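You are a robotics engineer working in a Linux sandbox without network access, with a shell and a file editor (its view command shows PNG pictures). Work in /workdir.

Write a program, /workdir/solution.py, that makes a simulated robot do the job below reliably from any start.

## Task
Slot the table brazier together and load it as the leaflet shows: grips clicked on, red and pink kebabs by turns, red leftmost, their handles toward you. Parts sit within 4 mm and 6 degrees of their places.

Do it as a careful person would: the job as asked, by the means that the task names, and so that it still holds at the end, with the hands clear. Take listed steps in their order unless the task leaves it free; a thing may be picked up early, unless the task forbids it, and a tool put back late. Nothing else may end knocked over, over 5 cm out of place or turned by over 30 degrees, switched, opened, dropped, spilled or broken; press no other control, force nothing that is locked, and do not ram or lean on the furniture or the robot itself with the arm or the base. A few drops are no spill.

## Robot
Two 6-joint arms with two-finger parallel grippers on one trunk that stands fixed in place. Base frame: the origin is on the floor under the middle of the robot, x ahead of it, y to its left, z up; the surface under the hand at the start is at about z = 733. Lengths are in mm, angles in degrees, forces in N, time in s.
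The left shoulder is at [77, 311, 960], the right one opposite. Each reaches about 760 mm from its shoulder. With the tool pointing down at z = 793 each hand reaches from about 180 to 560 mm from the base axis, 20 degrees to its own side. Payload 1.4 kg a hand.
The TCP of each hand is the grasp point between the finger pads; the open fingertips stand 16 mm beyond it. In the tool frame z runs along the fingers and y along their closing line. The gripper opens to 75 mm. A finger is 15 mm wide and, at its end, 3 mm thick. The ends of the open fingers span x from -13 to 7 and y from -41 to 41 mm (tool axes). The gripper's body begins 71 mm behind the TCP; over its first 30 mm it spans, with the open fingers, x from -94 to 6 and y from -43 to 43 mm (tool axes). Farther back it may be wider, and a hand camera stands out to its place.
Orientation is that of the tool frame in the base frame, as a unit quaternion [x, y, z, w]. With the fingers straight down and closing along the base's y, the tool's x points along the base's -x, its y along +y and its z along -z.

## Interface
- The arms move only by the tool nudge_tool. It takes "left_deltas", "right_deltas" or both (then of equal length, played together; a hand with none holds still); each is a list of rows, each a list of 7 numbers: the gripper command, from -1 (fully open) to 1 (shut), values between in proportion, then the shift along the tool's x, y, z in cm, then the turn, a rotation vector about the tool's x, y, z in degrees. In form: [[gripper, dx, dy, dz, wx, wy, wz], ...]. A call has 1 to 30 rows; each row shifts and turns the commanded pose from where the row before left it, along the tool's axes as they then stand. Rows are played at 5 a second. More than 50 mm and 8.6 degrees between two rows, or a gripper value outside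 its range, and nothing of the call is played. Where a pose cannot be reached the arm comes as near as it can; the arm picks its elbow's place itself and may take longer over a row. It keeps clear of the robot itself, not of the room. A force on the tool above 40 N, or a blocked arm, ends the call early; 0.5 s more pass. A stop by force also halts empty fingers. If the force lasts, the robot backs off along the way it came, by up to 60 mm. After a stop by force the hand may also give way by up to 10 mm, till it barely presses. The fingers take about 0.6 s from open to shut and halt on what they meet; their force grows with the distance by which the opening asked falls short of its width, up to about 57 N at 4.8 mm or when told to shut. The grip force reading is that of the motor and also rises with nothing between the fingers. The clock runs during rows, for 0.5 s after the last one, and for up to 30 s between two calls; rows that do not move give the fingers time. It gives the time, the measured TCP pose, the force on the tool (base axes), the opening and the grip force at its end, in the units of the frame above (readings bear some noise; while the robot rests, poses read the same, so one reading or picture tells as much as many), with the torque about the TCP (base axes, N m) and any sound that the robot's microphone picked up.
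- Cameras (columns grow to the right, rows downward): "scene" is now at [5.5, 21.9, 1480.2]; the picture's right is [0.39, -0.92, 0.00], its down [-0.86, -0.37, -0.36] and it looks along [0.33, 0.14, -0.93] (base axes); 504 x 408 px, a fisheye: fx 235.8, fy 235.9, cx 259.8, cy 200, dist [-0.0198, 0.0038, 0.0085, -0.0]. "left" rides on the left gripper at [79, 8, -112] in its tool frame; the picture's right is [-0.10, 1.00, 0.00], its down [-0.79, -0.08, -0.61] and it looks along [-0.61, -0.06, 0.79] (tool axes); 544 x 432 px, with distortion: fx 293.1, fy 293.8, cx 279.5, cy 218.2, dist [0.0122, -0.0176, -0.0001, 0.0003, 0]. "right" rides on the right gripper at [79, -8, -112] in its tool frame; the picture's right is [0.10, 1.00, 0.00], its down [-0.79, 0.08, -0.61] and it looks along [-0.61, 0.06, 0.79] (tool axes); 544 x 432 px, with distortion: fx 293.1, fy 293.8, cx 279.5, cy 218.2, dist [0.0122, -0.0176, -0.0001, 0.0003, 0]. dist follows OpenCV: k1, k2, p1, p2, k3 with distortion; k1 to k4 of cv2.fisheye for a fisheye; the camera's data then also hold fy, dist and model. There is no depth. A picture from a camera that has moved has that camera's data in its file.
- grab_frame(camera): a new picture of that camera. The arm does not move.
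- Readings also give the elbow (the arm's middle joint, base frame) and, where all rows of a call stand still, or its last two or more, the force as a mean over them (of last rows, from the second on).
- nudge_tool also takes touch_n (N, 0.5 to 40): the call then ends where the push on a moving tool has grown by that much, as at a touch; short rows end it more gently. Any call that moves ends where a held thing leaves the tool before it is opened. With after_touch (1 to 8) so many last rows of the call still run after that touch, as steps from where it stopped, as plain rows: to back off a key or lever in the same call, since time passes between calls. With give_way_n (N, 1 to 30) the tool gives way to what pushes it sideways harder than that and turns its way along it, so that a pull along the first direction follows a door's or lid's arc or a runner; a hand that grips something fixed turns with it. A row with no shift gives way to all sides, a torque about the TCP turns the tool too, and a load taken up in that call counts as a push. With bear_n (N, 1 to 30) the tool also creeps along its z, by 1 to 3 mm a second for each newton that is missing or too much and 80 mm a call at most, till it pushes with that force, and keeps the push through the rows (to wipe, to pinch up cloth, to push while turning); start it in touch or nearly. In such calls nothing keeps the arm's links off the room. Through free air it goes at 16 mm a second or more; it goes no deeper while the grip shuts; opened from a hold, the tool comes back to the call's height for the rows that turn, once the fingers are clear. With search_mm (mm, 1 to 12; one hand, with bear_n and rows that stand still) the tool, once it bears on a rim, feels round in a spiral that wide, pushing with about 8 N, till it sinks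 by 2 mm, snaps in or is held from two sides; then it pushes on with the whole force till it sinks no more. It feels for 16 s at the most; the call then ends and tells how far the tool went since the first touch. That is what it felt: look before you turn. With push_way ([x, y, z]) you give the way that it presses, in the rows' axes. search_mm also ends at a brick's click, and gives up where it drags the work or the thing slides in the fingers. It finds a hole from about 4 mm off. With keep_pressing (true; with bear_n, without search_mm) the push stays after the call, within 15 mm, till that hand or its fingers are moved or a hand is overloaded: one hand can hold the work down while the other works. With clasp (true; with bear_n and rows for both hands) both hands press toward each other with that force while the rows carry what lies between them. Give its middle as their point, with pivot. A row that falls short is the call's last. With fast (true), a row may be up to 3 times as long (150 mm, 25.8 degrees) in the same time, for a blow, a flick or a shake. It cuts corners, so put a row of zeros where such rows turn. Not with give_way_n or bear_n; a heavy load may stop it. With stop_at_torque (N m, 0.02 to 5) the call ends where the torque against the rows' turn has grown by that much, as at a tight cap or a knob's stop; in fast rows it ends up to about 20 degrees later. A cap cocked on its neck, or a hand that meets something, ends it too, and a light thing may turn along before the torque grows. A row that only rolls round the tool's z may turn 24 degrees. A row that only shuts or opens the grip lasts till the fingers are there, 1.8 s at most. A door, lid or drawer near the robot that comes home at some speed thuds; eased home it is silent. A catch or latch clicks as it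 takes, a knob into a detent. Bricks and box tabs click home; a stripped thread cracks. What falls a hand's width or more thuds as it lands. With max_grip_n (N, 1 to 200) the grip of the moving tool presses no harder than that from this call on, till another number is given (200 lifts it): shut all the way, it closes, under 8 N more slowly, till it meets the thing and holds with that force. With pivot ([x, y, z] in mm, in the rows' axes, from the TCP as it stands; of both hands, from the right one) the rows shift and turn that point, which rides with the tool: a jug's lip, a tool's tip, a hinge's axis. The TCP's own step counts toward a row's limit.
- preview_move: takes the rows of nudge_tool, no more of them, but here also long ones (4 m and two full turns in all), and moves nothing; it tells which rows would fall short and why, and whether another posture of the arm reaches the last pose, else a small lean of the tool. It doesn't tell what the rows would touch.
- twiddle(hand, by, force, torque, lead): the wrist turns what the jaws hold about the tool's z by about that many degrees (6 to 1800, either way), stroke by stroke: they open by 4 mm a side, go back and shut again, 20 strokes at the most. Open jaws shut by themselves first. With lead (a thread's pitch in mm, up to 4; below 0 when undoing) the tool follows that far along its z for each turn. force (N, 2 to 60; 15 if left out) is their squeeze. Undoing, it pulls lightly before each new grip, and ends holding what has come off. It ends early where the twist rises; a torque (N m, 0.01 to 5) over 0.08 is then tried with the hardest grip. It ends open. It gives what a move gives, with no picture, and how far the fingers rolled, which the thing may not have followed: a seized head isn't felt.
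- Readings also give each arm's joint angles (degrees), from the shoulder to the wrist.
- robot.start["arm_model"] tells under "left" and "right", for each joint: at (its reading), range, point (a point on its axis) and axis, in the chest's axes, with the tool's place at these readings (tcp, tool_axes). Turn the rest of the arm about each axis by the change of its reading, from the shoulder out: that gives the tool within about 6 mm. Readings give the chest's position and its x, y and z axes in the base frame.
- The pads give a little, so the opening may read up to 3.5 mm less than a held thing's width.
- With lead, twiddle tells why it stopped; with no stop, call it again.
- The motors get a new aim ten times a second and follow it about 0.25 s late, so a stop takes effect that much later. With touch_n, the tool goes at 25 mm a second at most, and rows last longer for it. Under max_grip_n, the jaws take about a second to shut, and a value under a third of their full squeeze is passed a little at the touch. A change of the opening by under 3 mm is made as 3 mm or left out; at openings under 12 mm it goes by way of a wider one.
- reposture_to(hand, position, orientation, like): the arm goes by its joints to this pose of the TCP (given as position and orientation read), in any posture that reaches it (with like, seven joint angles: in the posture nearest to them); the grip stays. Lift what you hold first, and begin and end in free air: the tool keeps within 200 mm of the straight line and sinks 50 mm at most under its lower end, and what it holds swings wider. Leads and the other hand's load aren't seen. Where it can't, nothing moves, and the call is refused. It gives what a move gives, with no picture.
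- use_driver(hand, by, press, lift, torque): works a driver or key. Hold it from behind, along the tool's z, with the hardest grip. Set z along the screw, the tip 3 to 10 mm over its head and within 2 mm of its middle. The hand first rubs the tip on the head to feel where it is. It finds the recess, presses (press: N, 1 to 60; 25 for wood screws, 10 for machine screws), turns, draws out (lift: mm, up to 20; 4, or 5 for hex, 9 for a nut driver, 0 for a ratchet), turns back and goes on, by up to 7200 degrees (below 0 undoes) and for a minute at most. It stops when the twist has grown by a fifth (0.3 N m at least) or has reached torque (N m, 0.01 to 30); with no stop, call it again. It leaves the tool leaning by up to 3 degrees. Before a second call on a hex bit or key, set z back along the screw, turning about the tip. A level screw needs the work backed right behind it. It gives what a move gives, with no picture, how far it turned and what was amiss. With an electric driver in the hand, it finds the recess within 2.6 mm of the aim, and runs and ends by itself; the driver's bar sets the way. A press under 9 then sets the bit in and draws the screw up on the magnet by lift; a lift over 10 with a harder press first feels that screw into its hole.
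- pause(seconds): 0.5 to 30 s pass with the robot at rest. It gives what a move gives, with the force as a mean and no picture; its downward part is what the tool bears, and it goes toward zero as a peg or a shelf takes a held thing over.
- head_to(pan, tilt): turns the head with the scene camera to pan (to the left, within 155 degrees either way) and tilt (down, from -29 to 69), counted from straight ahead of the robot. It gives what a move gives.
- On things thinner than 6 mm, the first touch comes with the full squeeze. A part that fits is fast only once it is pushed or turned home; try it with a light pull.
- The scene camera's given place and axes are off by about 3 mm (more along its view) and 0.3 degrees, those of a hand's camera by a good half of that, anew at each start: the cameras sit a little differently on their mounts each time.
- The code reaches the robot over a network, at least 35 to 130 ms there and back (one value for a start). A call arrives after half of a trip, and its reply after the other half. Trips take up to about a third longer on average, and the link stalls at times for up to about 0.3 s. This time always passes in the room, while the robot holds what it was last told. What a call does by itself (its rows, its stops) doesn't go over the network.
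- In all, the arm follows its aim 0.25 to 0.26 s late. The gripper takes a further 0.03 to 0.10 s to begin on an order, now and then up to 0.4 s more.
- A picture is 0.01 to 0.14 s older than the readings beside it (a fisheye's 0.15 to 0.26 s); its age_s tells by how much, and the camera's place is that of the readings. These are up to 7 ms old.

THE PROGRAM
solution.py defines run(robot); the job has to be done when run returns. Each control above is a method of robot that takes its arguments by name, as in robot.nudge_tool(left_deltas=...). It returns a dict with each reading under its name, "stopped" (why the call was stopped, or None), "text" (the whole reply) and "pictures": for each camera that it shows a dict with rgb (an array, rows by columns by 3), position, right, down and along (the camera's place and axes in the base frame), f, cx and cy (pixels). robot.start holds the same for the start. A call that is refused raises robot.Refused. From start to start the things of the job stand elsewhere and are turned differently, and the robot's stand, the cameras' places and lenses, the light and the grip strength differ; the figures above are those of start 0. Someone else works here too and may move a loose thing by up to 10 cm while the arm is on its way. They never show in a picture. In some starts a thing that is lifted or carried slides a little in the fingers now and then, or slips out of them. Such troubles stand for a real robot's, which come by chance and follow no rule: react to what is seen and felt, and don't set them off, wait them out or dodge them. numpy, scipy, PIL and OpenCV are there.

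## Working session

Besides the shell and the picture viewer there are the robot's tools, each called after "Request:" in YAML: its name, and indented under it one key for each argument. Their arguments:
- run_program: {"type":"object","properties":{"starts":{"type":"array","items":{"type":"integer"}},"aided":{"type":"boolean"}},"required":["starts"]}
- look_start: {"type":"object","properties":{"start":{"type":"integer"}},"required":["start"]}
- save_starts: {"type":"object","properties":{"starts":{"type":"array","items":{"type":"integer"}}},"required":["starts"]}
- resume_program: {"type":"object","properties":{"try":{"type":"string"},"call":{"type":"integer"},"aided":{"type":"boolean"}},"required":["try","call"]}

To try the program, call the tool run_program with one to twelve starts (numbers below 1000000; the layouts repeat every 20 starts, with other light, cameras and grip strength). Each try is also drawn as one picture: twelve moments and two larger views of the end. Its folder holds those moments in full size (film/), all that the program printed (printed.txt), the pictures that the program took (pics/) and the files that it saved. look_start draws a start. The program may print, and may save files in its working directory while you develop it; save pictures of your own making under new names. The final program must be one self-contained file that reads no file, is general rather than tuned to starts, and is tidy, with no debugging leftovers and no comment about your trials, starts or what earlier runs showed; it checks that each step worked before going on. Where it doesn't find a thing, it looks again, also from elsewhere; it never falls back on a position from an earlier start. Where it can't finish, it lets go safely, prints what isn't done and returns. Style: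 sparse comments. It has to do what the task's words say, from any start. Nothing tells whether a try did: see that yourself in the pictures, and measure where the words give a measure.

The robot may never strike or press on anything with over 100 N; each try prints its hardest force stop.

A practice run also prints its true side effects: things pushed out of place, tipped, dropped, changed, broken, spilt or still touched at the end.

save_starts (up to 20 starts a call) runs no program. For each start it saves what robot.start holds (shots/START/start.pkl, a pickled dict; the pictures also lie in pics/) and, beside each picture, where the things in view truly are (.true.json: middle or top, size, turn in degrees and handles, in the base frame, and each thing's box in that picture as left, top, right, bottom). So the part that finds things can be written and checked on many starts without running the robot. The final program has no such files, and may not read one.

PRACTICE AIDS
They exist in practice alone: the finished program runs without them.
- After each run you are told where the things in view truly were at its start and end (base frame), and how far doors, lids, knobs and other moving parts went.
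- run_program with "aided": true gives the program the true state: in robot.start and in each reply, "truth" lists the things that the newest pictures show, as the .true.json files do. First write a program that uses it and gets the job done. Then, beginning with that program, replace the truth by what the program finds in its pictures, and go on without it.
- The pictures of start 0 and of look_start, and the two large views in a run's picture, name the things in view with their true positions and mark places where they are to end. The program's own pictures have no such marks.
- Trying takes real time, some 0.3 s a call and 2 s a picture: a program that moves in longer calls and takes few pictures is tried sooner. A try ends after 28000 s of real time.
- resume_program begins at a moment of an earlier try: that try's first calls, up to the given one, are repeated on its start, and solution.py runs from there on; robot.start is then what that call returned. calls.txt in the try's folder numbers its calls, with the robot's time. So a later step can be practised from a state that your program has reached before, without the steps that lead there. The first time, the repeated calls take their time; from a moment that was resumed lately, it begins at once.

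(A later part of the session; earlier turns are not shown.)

View /workdir/runs/062_start233/film.png

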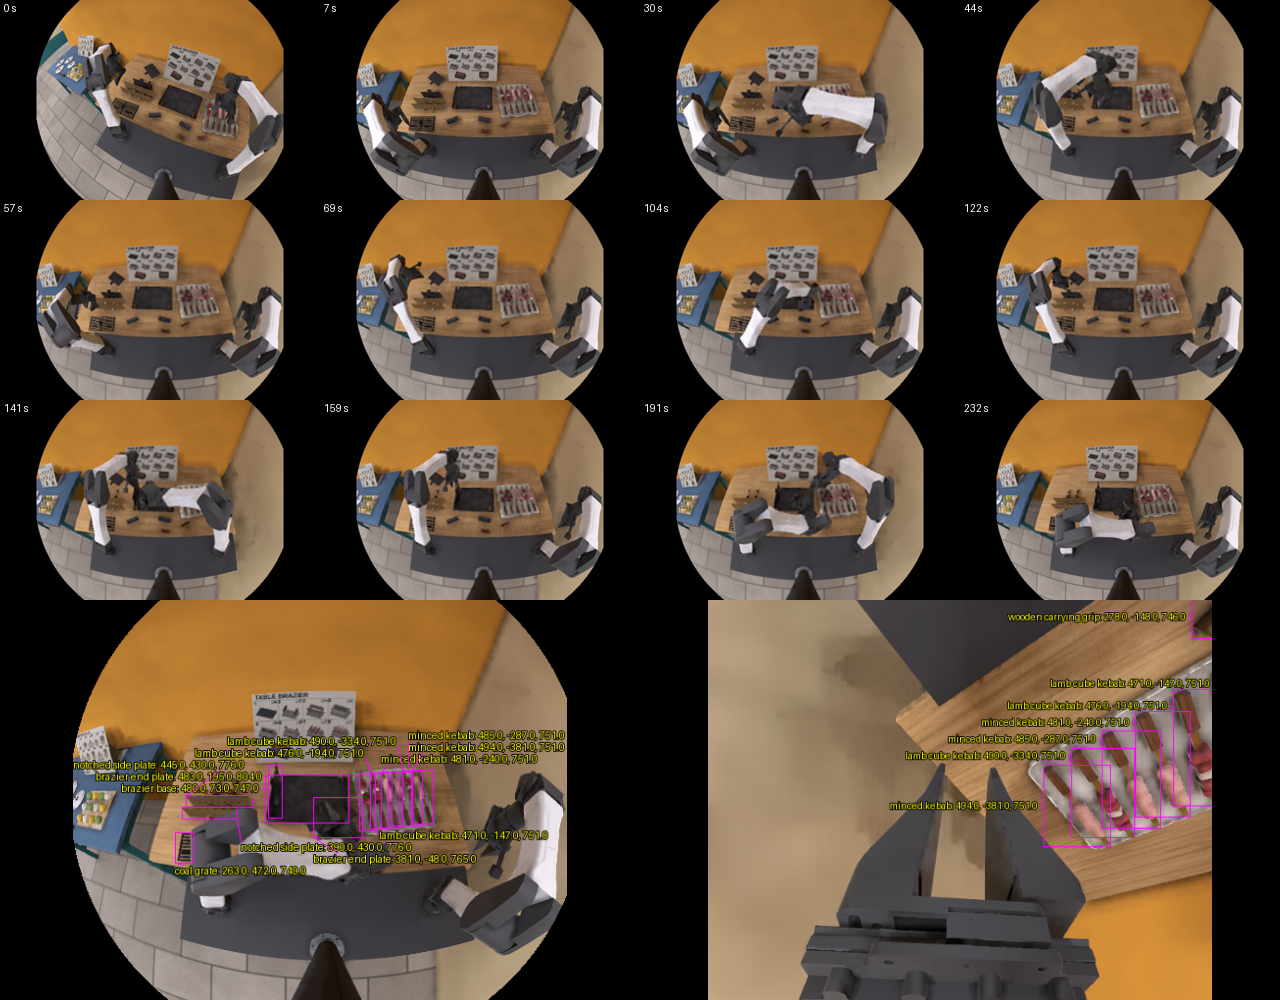

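```bash
cd /workdir; cat src/f_motion.py
```

```text
from e_search import *  # DEV


# ---------------------------------------------------------------- motion

class Setback(Exception):
    """A step did not work out; the job looks again and retries."""


class Lost(Setback):
    """A thing is not where it was believed to be."""

    def __init__(self, name):
        super().__init__(f"lost sight of {name}")
        self.name = name


PARKED = dict(left=np.array([56.0, -25, 28, 80, 0, 0]), right=np.array([-42.0, -25, 28, 80, 0, 0]))
JOINT_FRICTION = np.array([0.03, 0.24, 0.08, 0.22, 0.24, 0.26])
JOINT_GIVE = np.array([0.17, 0.17, 0.17, 4.0, 4.0, 4.0])


def inside(shape, points, reach=60.0):
    """Distance of points from a shape, both in its frame; exact only below `reach`."""
    flat = points.reshape(-1, 3).astype(np.float32)
    out = np.full(len(flat), reach, np.float32)
    near = np.flatnonzero(((flat > shape.corners.min(0) - reach) & (flat < shape.corners.max(0) + reach)).all(1))
    if len(near):
        planes, ends, flat = shape.planes.astype(np.float32), np.cumsum(shape.counts), flat[near].T
        heights = [(planes[a:b, :3] @ flat + planes[a:b, 3:]).max(0) for a, b in zip(ends - shape.counts, ends)]
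        out[near] = np.minimum(np.min(heights, 0), reach)
    return out.reshape(points.shape[:-1])


def distance_to(belief, names, points, reach=60.0):
    flat = points.reshape(-1, 3).astype(np.float32)
    low, high, out = flat.min(0), flat.max(0), np.full(len(flat), reach, np.float32)
    for name in names:
        T, s = belief.pose(name), belief.shape(name)
        middle = carry(T, [s.middle])[0]
        if norm(middle - np.clip(middle, low, high)) < s.radius + reach:
            T = inv(T).astype(np.float32)
            out = np.minimum(out, inside(s, flat @ T[:3, :3].T + T[:3, 3], reach))
    return out.reshape(points.shape[:-1])


def body_room(points):
    """Distance of points from the robot's trunk, deck and shoulders, less the margin that the arms keep."""
    x, y, z = np.moveaxis(points, -1, 0)
    deck = np.max([x - DECK[0] - 15, np.abs(y) - DECK[1] - 12, z - DECK[2] + 8], 0)
    return np.min([np.hypot(x + 10, y) - 90, deck, np.maximum(np.hypot(x - 75, np.abs(y) - 300) - 54, z - 1000)], 0)


def clearance(belief, hand, tools, opening=None, ignore=(), loads=None, reach=40.0, sink=0.0):
    """Least distance of the hand, its arm and what it holds from everything else, for each tool pose."""
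    if loads is None:
        loads = {name: belief.relative(name, hand)[0] for name in belief.held(hand)}
    shape = hand_shape(hand, round(belief.opening[hand] if opening is None else opening))
    skin = np.vstack([shape.skin] + [carry(T, belief.shape(name).skin) for name, T in loads.items()])
    points = carry(tools, skin)
    names = [n for n in list(belief.things) + [OTHER[hand]] if n not in ignore and n not in loads]
    sparse, own, (right, left) = points[..., ::5, :], arm_spheres(hand, tools), belief.fence
    as_read = carry(forward(hand, belief.solve(hand, tools)[0]), np.vstack([shape.corners, skin[::7]]))
    gaps = [distance_to(belief, names, points, reach), points[..., 2] - belief.floor + sink * (skin[:, 2] > -20),
            body_room(as_read), body_room(own[..., 6:, :]) - ARM_RADII[6:] + 10,
            sparse[..., 1] - right, left - sparse[..., 1], own[..., 1] - ARM_RADII - right,
            distance_to(belief, names, own, reach + 55) - ARM_RADII, own[..., 2] - ARM_RADII - TABLE,
            norm(sparse[..., None, :] - own[..., None, :2, :]).min(-1) - 35]
    if reach < 20:
        theirs = np.vstack([carry(belief.pose(name), belief.shape(name).skin) for name in names])
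        theirs = theirs[norm(theirs[:, None] - tools[..., :3, 3].reshape(-1, 3)[::7]).min(1) < 200]
        gaps += [inside(shape, carry(inv(tools), theirs), reach)] * (len(theirs) > 0)
    if OTHER[hand] not in ignore:
        other = arm_spheres(OTHER[hand], belief.pose(OTHER[hand]))
        gaps += [(norm(sparse[..., None, :] - other) - ARM_RADII).min(-1),
                 (norm(own[..., None, :] - other) - ARM_RADII - ARM_RADII[:, None]).min(-1)]
    return np.min([g.min(-1) for g in gaps], 0)


def effort(hand, a, b):
    """Roughly the seconds that a move between two sets of joint angles takes."""
    A, B = forward(hand, a), forward(hand, b)
    return np.maximum(norm(A[..., :3, 3] - B[..., :3, 3]) / 200, norm(a - b) / 45)


def plan_path(belief, hand, goal, margin=22.0):
    """Motor angles from here to the goal by a lazy roadmap search, or None."""
    start = belief.joints[hand]
    ends = belief.true_tool(hand, np.array([start, goal]))
    room = clearance(belief, hand, ends)

    def free(joints):
        tools = belief.true_tool(hand, joints)
        away = norm(tools[:, None, :3, 3] - ends[:, :3, 3])
        needed = np.minimum(margin, (room - 2.5 + 0.12 * away).min(1))
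        return clearance(belief, hand, tools, reach=margin + 5) >= needed

    def joined(a, b):
        path = np.linspace(a, b, int(effort(hand, a, b) * 12) + 3)[1:-1]
        return free(path[::3]).all() and free(path).all()

    if joined(start, goal):
        return [goal]
    rng = np.random.default_rng(1)
    for count in (60, 250):
        share = np.r_[np.zeros(4), np.ones(4), np.clip(rng.uniform(-0.2, 1.2, count), 0, 1)]
        offsets = np.c_[rng.normal(-20, 50, count), rng.normal(0, 50, count), rng.uniform(0, 220, count)]
        offsets = np.vstack([np.outer([30, 60, 100, 150] * 2, UP), offsets])
        tilts = np.vstack([np.zeros((8, 6)), np.c_[np.zeros((count, 3)), rng.normal(0, count / 15 + 8, (count, 3))]])
        tools = shift(*offsets.T) @ belief.true_tool(hand, start + share[:, None] * (goal - start)) @ from_vector(tilts)
        nodes, spare = belief.solve(hand, tools)
        nodes = nodes[spare > 2]
        nodes = np.vstack([start, goal, nodes[free(nodes)] if len(nodes) else nodes])
        cost = effort(hand, nodes[:, None], nodes[None]) + 0.3
        cost[0, 1] = cost[1, 0] = np.inf
        checked = set()
        while len(checked) < 150:
            length, before = dijkstra(np.where(np.isfinite(cost), cost, 0), indices=1, return_predecessors=True)
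            if not np.isfinite(length[0]):
                break
            route = [0]
            while route[-1] != 1:
                route.append(before[route[-1]])
            for i, j in zip(route, route[1:]):
                if (i, j) not in checked:
                    checked.add((i, j))
                    if not joined(nodes[i], nodes[j]):
                        cost[i, j] = cost[j, i] = np.inf
                        break
            else:
                return list(nodes[route[1:]])
    return None


class Rig:
    """The robot's arms and cameras, tied to the belief."""

    def __init__(self, robot):
        self.robot, self.belief, self.heard = robot, Belief(), ""
        self.tool, self.lens, self.aim, self.command, self.drag, self.trim, self.asked = ({} for _ in range(7))
        self.take(robot.start)
        for camera, picture in robot.start["pictures"].items():
            self.mount(camera, picture)
        for hand in HANDS:
            self.aim[hand] = self.command[hand] = self.belief.joints[hand]
            self.drag[hand], self.trim[hand], self.asked[hand] = np.zeros(6), np.zeros(6), 75.0

    def take(self, reply):
        self.reply = reply
        self.heard += str(reply.get("heard") or "")
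        for hand in HANDS:
            T = shift(*reply[hand + "_position"])
            T[:3, :3] = Rotation.from_quat(reply[hand + "_orientation"]).as_matrix()
            self.tool[hand] = T
            self.belief.read(hand, T, reply[hand + "_grip_width"])
        return reply

    def mount(self, camera, picture):
        C = frame(picture["right"], picture["down"], picture["along"], picture["position"])
        C[:3, :3] = Rotation.from_matrix(C[:3, :3]).as_matrix()
        if camera in HANDS:
            C = inv(self.tool[camera]) @ C
            if norm(C[:3, 3] - CAMERA_PLACE[camera]) < 4:
                C[:3, 3] = CAMERA_PLACE[camera]
        self.belief.mounts[camera], self.lens[camera] = C, View(camera, picture)

    def picture(self, camera):
        picture = self.robot.grab_frame(camera=camera)["pictures"][camera]
        if camera not in HANDS:
            self.mount(camera, picture)
        return View(camera, picture)

    def play(self, hand, commands, **options):
        """Sends the steps between commanded motor angles as rows. Returns why the move was stopped, or None."""
        far, angle = gap(forward(hand, commands[:-1]), forward(hand, commands[1:]))
        counts = np.maximum(far / 47, angle / 8).astype(int) + 1
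        pieces = [np.linspace(a, b, n, False) for a, b, n in zip(commands, commands[1:], counts)]
        poses = forward(hand, np.vstack(pieces + [commands[-1]]))
        steps = to_vector(inv(poses[:-1]) @ poses[1:]) * (0.1, 0.1, 0.1, 1, 1, 1)
        rows = np.c_[np.full(len(steps), 1 - self.asked[hand] / 37.5), steps].tolist()
        for k in range(0, len(rows), 30):
            try:
                reply = self.take(self.robot.nudge_tool(**{hand + "_deltas": rows[k:k + 30]}, **options))
                stopped = reply["stopped"] or "out of reach" * ("out of reach" in reply["text"])
            except self.robot.Refused:
                stopped = "refused"
            if stopped:
                self.take_over(hand)
                return stopped
        return None

    def take_over(self, hand):
        """Goes on from where the robot itself has left the hand."""
        self.aim[hand], self.trim[hand] = self.belief.joints[hand], np.zeros(6)
        self.command[hand] = self.aim[hand] + self.lead(hand, self.aim[hand]) + self.drag[hand]

    def lead(self, hand, joints):
        """What the command needs beyond the motor angles to bear the load."""
        return self.trim[hand] - JOINT_GIVE * self.belief.torques(hand, joints, links=False)

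    def follow(self, hand, path, speed=220.0, contact=False, **options):
        """Moves through motor angles, leading each joint by its friction. In contact the lag is kept."""
        knots = [self.aim[hand]] + list(path)
        dense = np.vstack([np.linspace(a, b, 30)[k > 0:] for k, (a, b) in enumerate(zip(knots, knots[1:]))])
        tools = forward(hand, dense)
        far, angle = gap(tools[:-1], tools[1:])
        rows = np.r_[0, np.cumsum(np.maximum(far / (speed / 5), angle / min(7.0, speed / 15)) + 1e-6)]
        steps = np.ones(int(rows[-1]) + 1)
        if len(steps) > 2:
            steps = np.r_[0.5, steps, 0.4]
        marks = np.r_[0, np.cumsum(steps), steps.sum()] * rows[-1] / steps.sum()
        joints = np.column_stack([np.interp(marks, rows, column) for column in dense.T])
        drags = [self.drag[hand]]
        for step in np.diff(joints, axis=0):
            drags.append(np.clip(drags[-1] + 4 * step, -JOINT_FRICTION, JOINT_FRICTION))
        commands = joints + drags + self.lead(hand, joints)
        commands[0] = self.command[hand]
        commands[1:] = np.clip(commands[1:], *LIMITS)
        self.aim[hand], self.drag[hand], self.command[hand] = joints[-1], drags[-1], commands[-1]
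        stopped = self.play(hand, commands, **options)
        if not contact and not stopped:
            miss = 0.75 * (self.aim[hand] - self.belief.joints[hand])
            self.aim[hand] = self.aim[hand] - miss
            if self.belief.held(hand):
                self.trim[hand] = self.trim[hand] + miss
            else:
                self.command[hand] = self.command[hand] - miss
        return stopped

    def relax(self, hand):
        """Ends all pushing and bearing, so that the hand stays put when it lets go."""
        self.aim[hand], self.trim[hand], self.drag[hand] = self.belief.joints[hand], np.zeros(6), np.zeros(6)
        self.play(hand, np.linspace(self.command[hand], self.aim[hand], 4))
        self.command[hand] = self.aim[hand]

    def lag(self, hand):
        """How far the tool stands from where it was sent."""
        return self.tool[hand][:3, 3] - forward(hand, self.aim[hand])[:3, 3]

    def settle(self, hand, T, within=1.2, tries=3):
        """Takes out what the soft joints leave between the tool and T."""
        for _ in range(tries):
            A = self.belief.pose(hand)
            if max(norm((A - T)[:3, 3] * (1, 1, 0.5)), 2 * gap(A, T)[1]) < within:
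                break
            if self.follow(hand, [self.belief.solve(hand, T)[0]], 60):
                raise Setback("the hand met something")

    def travel(self, hand, goal, margin=22.0):
        """Free move around everything, to motor angles."""
        if norm(goal - self.belief.joints[hand]) < 0.3:
            return
        path = plan_path(self.belief, hand, goal, margin)
        if path is None:
            raise Setback("no way there")
        if self.follow(hand, path, 150 if self.belief.held(hand) else 220):
            raise Setback("the move was stopped")
        if gap(self.tool[hand], forward(hand, goal))[0] > 20:
            raise Setback("the arm fell short")

    def go(self, hand, T, margin=22.0):
        goal, spare = self.belief.solve(hand, T)
        if spare < 0:
            raise Setback("out of reach")
        self.travel(hand, goal, margin)

    def park(self, hand):
        if norm(PARKED[hand] - self.belief.joints[hand]) > 4:
            self.travel(hand, PARKED[hand])

    def glide(self, hand, T, speed=80.0, within=None, **options):
        """Straight move. Returns why it was stopped, or None."""
        A = self.belief.true_tool(hand, self.aim[hand])
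        step = to_vector(inv(A) @ T)
        shares = np.linspace(0, 1, int(norm(step[:3]) / 15 + norm(step[3:]) / 6) + 2)[1:]
        path, spare = self.belief.solve(hand, A @ from_vector(shares[:, None] * step))
        if spare.min() < -1.5:
            raise Setback("out of reach")
        stopped = self.follow(hand, path, speed, **options)
        if within and not stopped:
            self.settle(hand, T, within)
        return stopped

    def jaws(self, hand, opening, force=200):
        self.asked[hand] = float(np.clip(opening, 0, 75))
        self.play(hand, np.zeros((2, 6)), max_grip_n=force)
        return self.belief.opening[hand]
```

```bash
cd /workdir; cat src/i_handling.py
```

```text
from h_grasps import *  # DEV


# ---------------------------------------------------------------- handling

def shows(found):
    return found.ok and found.seen > 5


class Handler(Finder):
    """Picks things up, passes them from hand to hand and puts them down."""

    def __init__(self, robot):
        super().__init__(robot)
        self.grasp, self.placed, self.missed = {}, {}, []

    def slack(self, name):
        hand = self.belief.things[name].parent
        if hand not in HANDS:
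            return super().slack(name)
        rock = 0.3 if self.grasp[hand].style == "flat" and "plate" in name else 1.5
        return [4, 0.5, 4, rock, 8, rock], self.belief.pose(hand)

    def play(self, hand, commands, **options):
        """Also notices when a part has slipped out of the fingers."""
        B, stopped = self.belief, super().play(hand, commands, **options)
        if stopped and B.held(hand):
            self.take(self.robot.pause(seconds=1.5))
        for holder, name in [(holder, name) for holder in HANDS for name in B.held(holder) if name != "base"]:
            if B.opening[holder] < max(1, self.grasp[holder].width - 8):
                self.give_up_on(name)
                self.relax(holder)
                raise Setback(f"{name} has slipped out of the fingers")
        return stopped

    def confirm(self, name, *cameras):
        """Makes sure by the first camera that shows it well that the thing is where it is believed to be."""
        if not any(shows(self.observe(camera, [name])[name]) for camera in cameras):
            raise Lost(name)

    def close_on(self, hand, name, g):
        B = self.belief
        width = self.jaws(hand, 0, g.force)
        note("closed", width, to_vector(B.relative(name, hand, g.pose)[0]))  # DEV
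        if not max(g.width - 6, 1) < width < g.width + (13 if g.style == "skew" else 4):
            self.jaws(hand, g.opening, g.force)
            return False
        B.attach(name, hand)
        self.grasp[hand] = g
        if g.style == "skew":
            B.put(name, KINDS[name], inv(g.held), [0.01] * 6, hand)
            B.loosen(name, [3, 0.5, 2.5, 3, 4, 1], B.pose(hand))
        else:
            B.things[name].local = B.things[name].local @ g.pose @ inv(g.held)
            B.loosen(name, [0.7, 4, 0.7, 4, 1, 4], B.pose(hand))
            B.constrain(name, hand, np.eye(4), [99, 0.3, 99, 3 if g.style == "edge" else 0.4, 99, 0.6], g.held)
        return True

    def let_go(self, hand, name, parent=None, resting=True):
        self.belief.attach(name, parent)
        if resting:
            self.relax(hand)
        self.jaws(hand, self.grasp[hand].opening, self.grasp[hand].force)
        self.trim[hand] = np.zeros(6)

    def seize(self, hand, name, g):
        """Looks at the thing from above, goes down and shuts the fingers on it."""
        B = self.belief

        def over(height, depth=-g.run):
            return shift(z=height) @ B.pose(name) @ g.pose @ shift(z=depth)

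        high = max(headroom(B, name, B.pose(name), over(0)), 20)
        self.missed.append((hand, name, g.pose))
        self.park(OTHER[hand])
        self.jaws(hand, g.opening)
        for _ in range(3):
            self.go(hand, over(high))
            self.confirm(name, hand)
            if gap(B.pose(hand), over(high))[0] < 8:
                break
        self.settle(hand, over(high), 2)
        self.glide(hand, over(0), 70)
        if gap(B.pose(hand), over(0))[0] < 7:
            self.settle(hand, over(0), 1.5)
            self.glide(hand, over(0, g.push), 40, contact=True)
        note("at grasp", self.lag(hand))  # DEV
        if gap(B.pose(hand), over(0, 0))[0] > 6 + g.push or not self.close_on(hand, name, g):
            self.glide(hand, over(max((B.pose(hand) - over(0))[2, 3], 0)))
            self.glide(hand, over(high))
            raise Setback(f"missed {name}")
        self.missed.pop()

    def pick(self, hand, name, g):
        B = self.belief
        self.seize(hand, name, g)
        T, self.origin[name] = B.pose(hand), B.pose(name)
        self.fallen.pop(name, None)
        if self.glide(hand, shift(z=max(headroom(B, name, B.pose(name), T), g.lift)) @ T, 50):
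            raise Setback(f"{name} did not come along")
        self.confirm(name, hand, "scene")
        if KINDS[name] in ON_EDGE:
            settle_blade(B, [SimpleNamespace(view=self.view, joints=B.joints)], name, 0.1)
        note("in hand", B.opening[hand], to_vector(B.relative(name, hand, g.held)[0]), B.on_edge or "")  # DEV

    def meeting(self, giver, name, choices, costs):
        """A pose in the air at which the other hand can take the thing, and its grasp there; or None."""
        B, taker = self.belief, OTHER[giver]
        local = B.relative(name, giver)[0]
        costs = taking_costs(giver, self.grasp[giver], local, choices, costs)
        usable = [k for k in np.argsort(costs)[:24] if np.isfinite(costs[k])]
        joints = self.rng.uniform((-70, 0, 0, -20, -70, -110), (10, 0, 0, 100, 70, 110), (1500, 6))
        tools = forward(giver, joints * (SIDE[giver], 1, 1, 1, 1, 1))
        tools[:, :3, 3] = self.rng.uniform((320, -90, 920), (470, 130, 1030), (len(tools), 3))
        spare = B.solve(giver, tools @ shift(z=-40))[1]
        spare = np.minimum(spare, B.solve(giver, tools)[1])
        tools, spare = tools[spare > 8], spare[spare > 8]
        taking = tools[:, None] @ local @ choices.pose[usable]
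        theirs = np.minimum(B.solve(taker, taking)[1], B.solve(taker, taking @ shift(z=-55))[1])
        spare = np.minimum(spare[:, None], theirs)
        cost = np.where(spare > 8, 40 / spare, np.inf) + costs[usable]
        cost += 1.5 * (tools[:, None, 2, 2] + taking[..., 2, 2])
        before = dict(B.joints)
        try:
            for i, k in zip(*np.unravel_index(np.argsort(cost, None)[:80], cost.shape)):
                g = choices[usable[k]]
                B.joints[giver] = B.solve(giver, tools[i])[0]
                both = np.array([taking[i, k], taking[i, k] @ shift(z=-55)])
                if (np.isfinite(cost[i, k]) and clearance(B, giver, tools[i], ignore=[taker]) > 25
                        and clearance(B, taker, both, g.opening, [name, giver]).min() > 25
                        and clearance(B, taker, both, g.opening, [name]).min() > 6):
                    return tools[i], g
        finally:
            B.joints.update(before)
        return None

    def hand_over(self, giver, name, T, g):
        B, taker = self.belief, OTHER[giver]

        def before(distance):
            return B.pose(name) @ g.pose @ shift(z=-distance)

        self.park(taker)
        self.go(giver, T)
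        self.confirm(name, giver, "scene")
        self.jaws(taker, g.opening)
        self.go(taker, before(55))
        self.confirm(name, taker, giver)
        self.glide(taker, before(42), 60, within=2)
        self.observe(taker, [name])
        self.settle(taker, before(42), 2)
        self.glide(taker, before(0), 50, contact=True)
        note("taking", self.lag(taker))  # DEV
        if not self.close_on(taker, name, g):
            self.glide(taker, B.pose(taker) @ shift(z=-55))
            raise Setback(f"missed {name}")
        self.follow(taker, [B.joints[taker]], contact=True)
        self.relax(giver)
        self.jaws(giver, self.grasp[giver].opening)
        self.glide(giver, B.pose(giver) @ shift(z=-40))
        self.park(giver)
        self.confirm(name, taker, "scene")

    def press(self, hand):
        """Pushes straight down, harder and harder, till a snap has been heard."""
        for force in (6, 12, 18, 24, 29, 33):
            if "snap" in self.heard or self.bear(hand, force):
                break
        if self.belief.pressing[hand]:
            self.bear(hand, 0.0)
        return "snap" in self.heard

    def bear(self, hand, force):
        self.belief.pressing[hand] = force
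        note("press", force, to_vector(self.belief.pose(hand)), self.lag(hand), self.reply[hand + "_wrist_force"])  # DEV
        return self.follow(hand, [self.aim[hand]], contact=True)

    def lower(self, hand, name, T):
        """Sets the held thing down at T, outside the brazier."""
        B = self.belief

        def over(height):
            return shift(z=height) @ T @ inv(B.relative(name, hand)[0])

        self.park(OTHER[hand])
        self.go(hand, over(50))
        self.observe(hand, [name])
        self.glide(hand, over(10), 60, within=2)
        self.glide(hand, over(-1), 40, contact=True)
        if (B.pose(name) - T)[2, 3] > 4:
            raise Setback(f"{name} does not reach the table")
        self.let_go(hand, name)
        enter(B, name, B.things[name].kind, settled(B.shape(name), T), 3)
        self.glide(hand, shift(z=60) @ B.pose(hand))
        self.confirm(name, hand, "scene")

    def misfit(self, name, place):
        return to_vector(inv(place.pose) @ self.belief.relative(name, place.on)[0])

    def compare(self, name, other, cameras):
        """Measures where the held thing is against another, in pictures from several sides."""
        views, fits = [], []
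        for camera in cameras:
            fits.append(self.observe(camera, [name, other])[name])
            for view in views * fits[-1].moved:
                fit(self.belief, view, [name])
                self.explain(view)
            views.append(self.view)
        if not any(map(shows, fits)):
            raise Lost(name)

    def put(self, hand, name, place):
        """Lowers the held thing into its place and lets go."""
        B, helper, stage = self.belief, OTHER[hand], place.stage
        focus = [name, place.on]

        def over(height, aside=(0, 0)):
            seat = B.pose(place.on) @ place.pose @ shift(*aside) @ place.slant
            return shift(z=height) @ seat @ inv(B.relative(name, hand)[0])

        def dips(aside):
            self.glide(hand, over(stage.entry + 4, aside), 40, within=0.6)
            self.glide(hand, over(stage.entry - stage.dip, aside), 25, contact=True)
            note("dip", aside, self.misfit(name, place), self.lag(hand))  # DEV
            return self.misfit(name, place)[2] < stage.entry - 0.6 * stage.dip

        self.park(helper)
        self.go(hand, over(stage.rise))
        if place.on != "base":
            B.loosen(place.on, [0.2, 0.2, 0.2, 0.7, 0.1, 0.1])
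        support = self.observe(hand, focus)[place.on]
        if support.seen > 8 and not support.ok:
            self.confirm("base", "scene")
        self.settle(hand, over(stage.rise), 3)
        B.loosen(name, [1, 0.2, 1, 0.2, 1, 0.2], B.pose(hand))
        mouth = carry(B.pose(place.on) @ place.pose, [(0, 0, stage.entry)])
        H = B.relative(name, place.on)[1]
        posted = any(self.aim_camera(helper, mouth, focus, H, (190, far), margin)
                     for far, margin in ((320, 45), (380, 45), (380, 34)))
        cameras, trim = [hand, helper if posted else "scene"], self.trim[hand]
        for _ in range(3):
            self.trim[hand] = trim
            self.glide(hand, over(stage.entry + 8), 60, within=2)
            note("blind", self.misfit(name, place))  # DEV
            self.compare(name, place.on, cameras)
            note("mouth", self.misfit(name, place), B.spread(name, place.on))  # DEV
            self.heard = ""
            if not stage.dip:
                self.settle(hand, over(stage.entry + 8))
            elif not any(map(dips, stage.hops)):
                continue
            if place.on != "base":
                # The support rocks in its sockets; the part takes it along to where it stands upright.
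                B.put(place.on, KINDS[place.on], self.placed[place.on].pose, [0.5] * 6, "base")
            halt = max(stage.halt, stage.rails - lowest(hand, over(0)[None], np.array([40.0]))[0])
            if stage.halt:
                self.glide(hand, over(halt), 40)
                self.observe(hand, [name])
                note("halt", halt, self.misfit(name, place))  # DEV
                self.settle(hand, over(halt), 0.8)
                note("halt", self.misfit(name, place))  # DEV
            for height in stage.steps:
                self.glide(hand, over(height), 40, contact=True)
                if self.misfit(name, place)[2] > height + 7:
                    break
            short = self.misfit(name, place)[2] - place.slant[2, 3]
            note("down", self.misfit(name, place), self.lag(hand))  # DEV
            if "snap" in self.heard or short < stage.safe and (not stage.snap or self.press(hand)):
                break
        else:
            self.glide(hand, over(stage.rise))
            raise Setback(f"{name} does not go in")
        self.let_go(hand, name, "base", bool(stage.steps))
        self.placed[name] = place
        B.things[name].local = B.things[name].local @ inv(place.slant)
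        sinking = [1, 1, 2 + max(short, 0), 2, 2, 1]
        B.loosen(name, sinking)
        B.constrain(name, place.on, place.pose, stage.play)
        rise = max(headroom(B, name, B.pose(name), B.pose(hand)) + 10, stage.rise / 2)
        aside = 1.3 * (B.pose(name) @ place.slant)[:2, 2] * rise
        self.glide(hand, shift(*aside, rise) @ B.pose(hand), 70)
        found = self.observe(cameras[-1], [name])[name]
        if found.seen > 25 and not found.ok:
            B.loosen(name, sinking)
            raise Lost(name)
        if not shows(found):
            self.confirm(name, hand, "scene")
        note("placed", self.misfit(name, place))  # DEV
```

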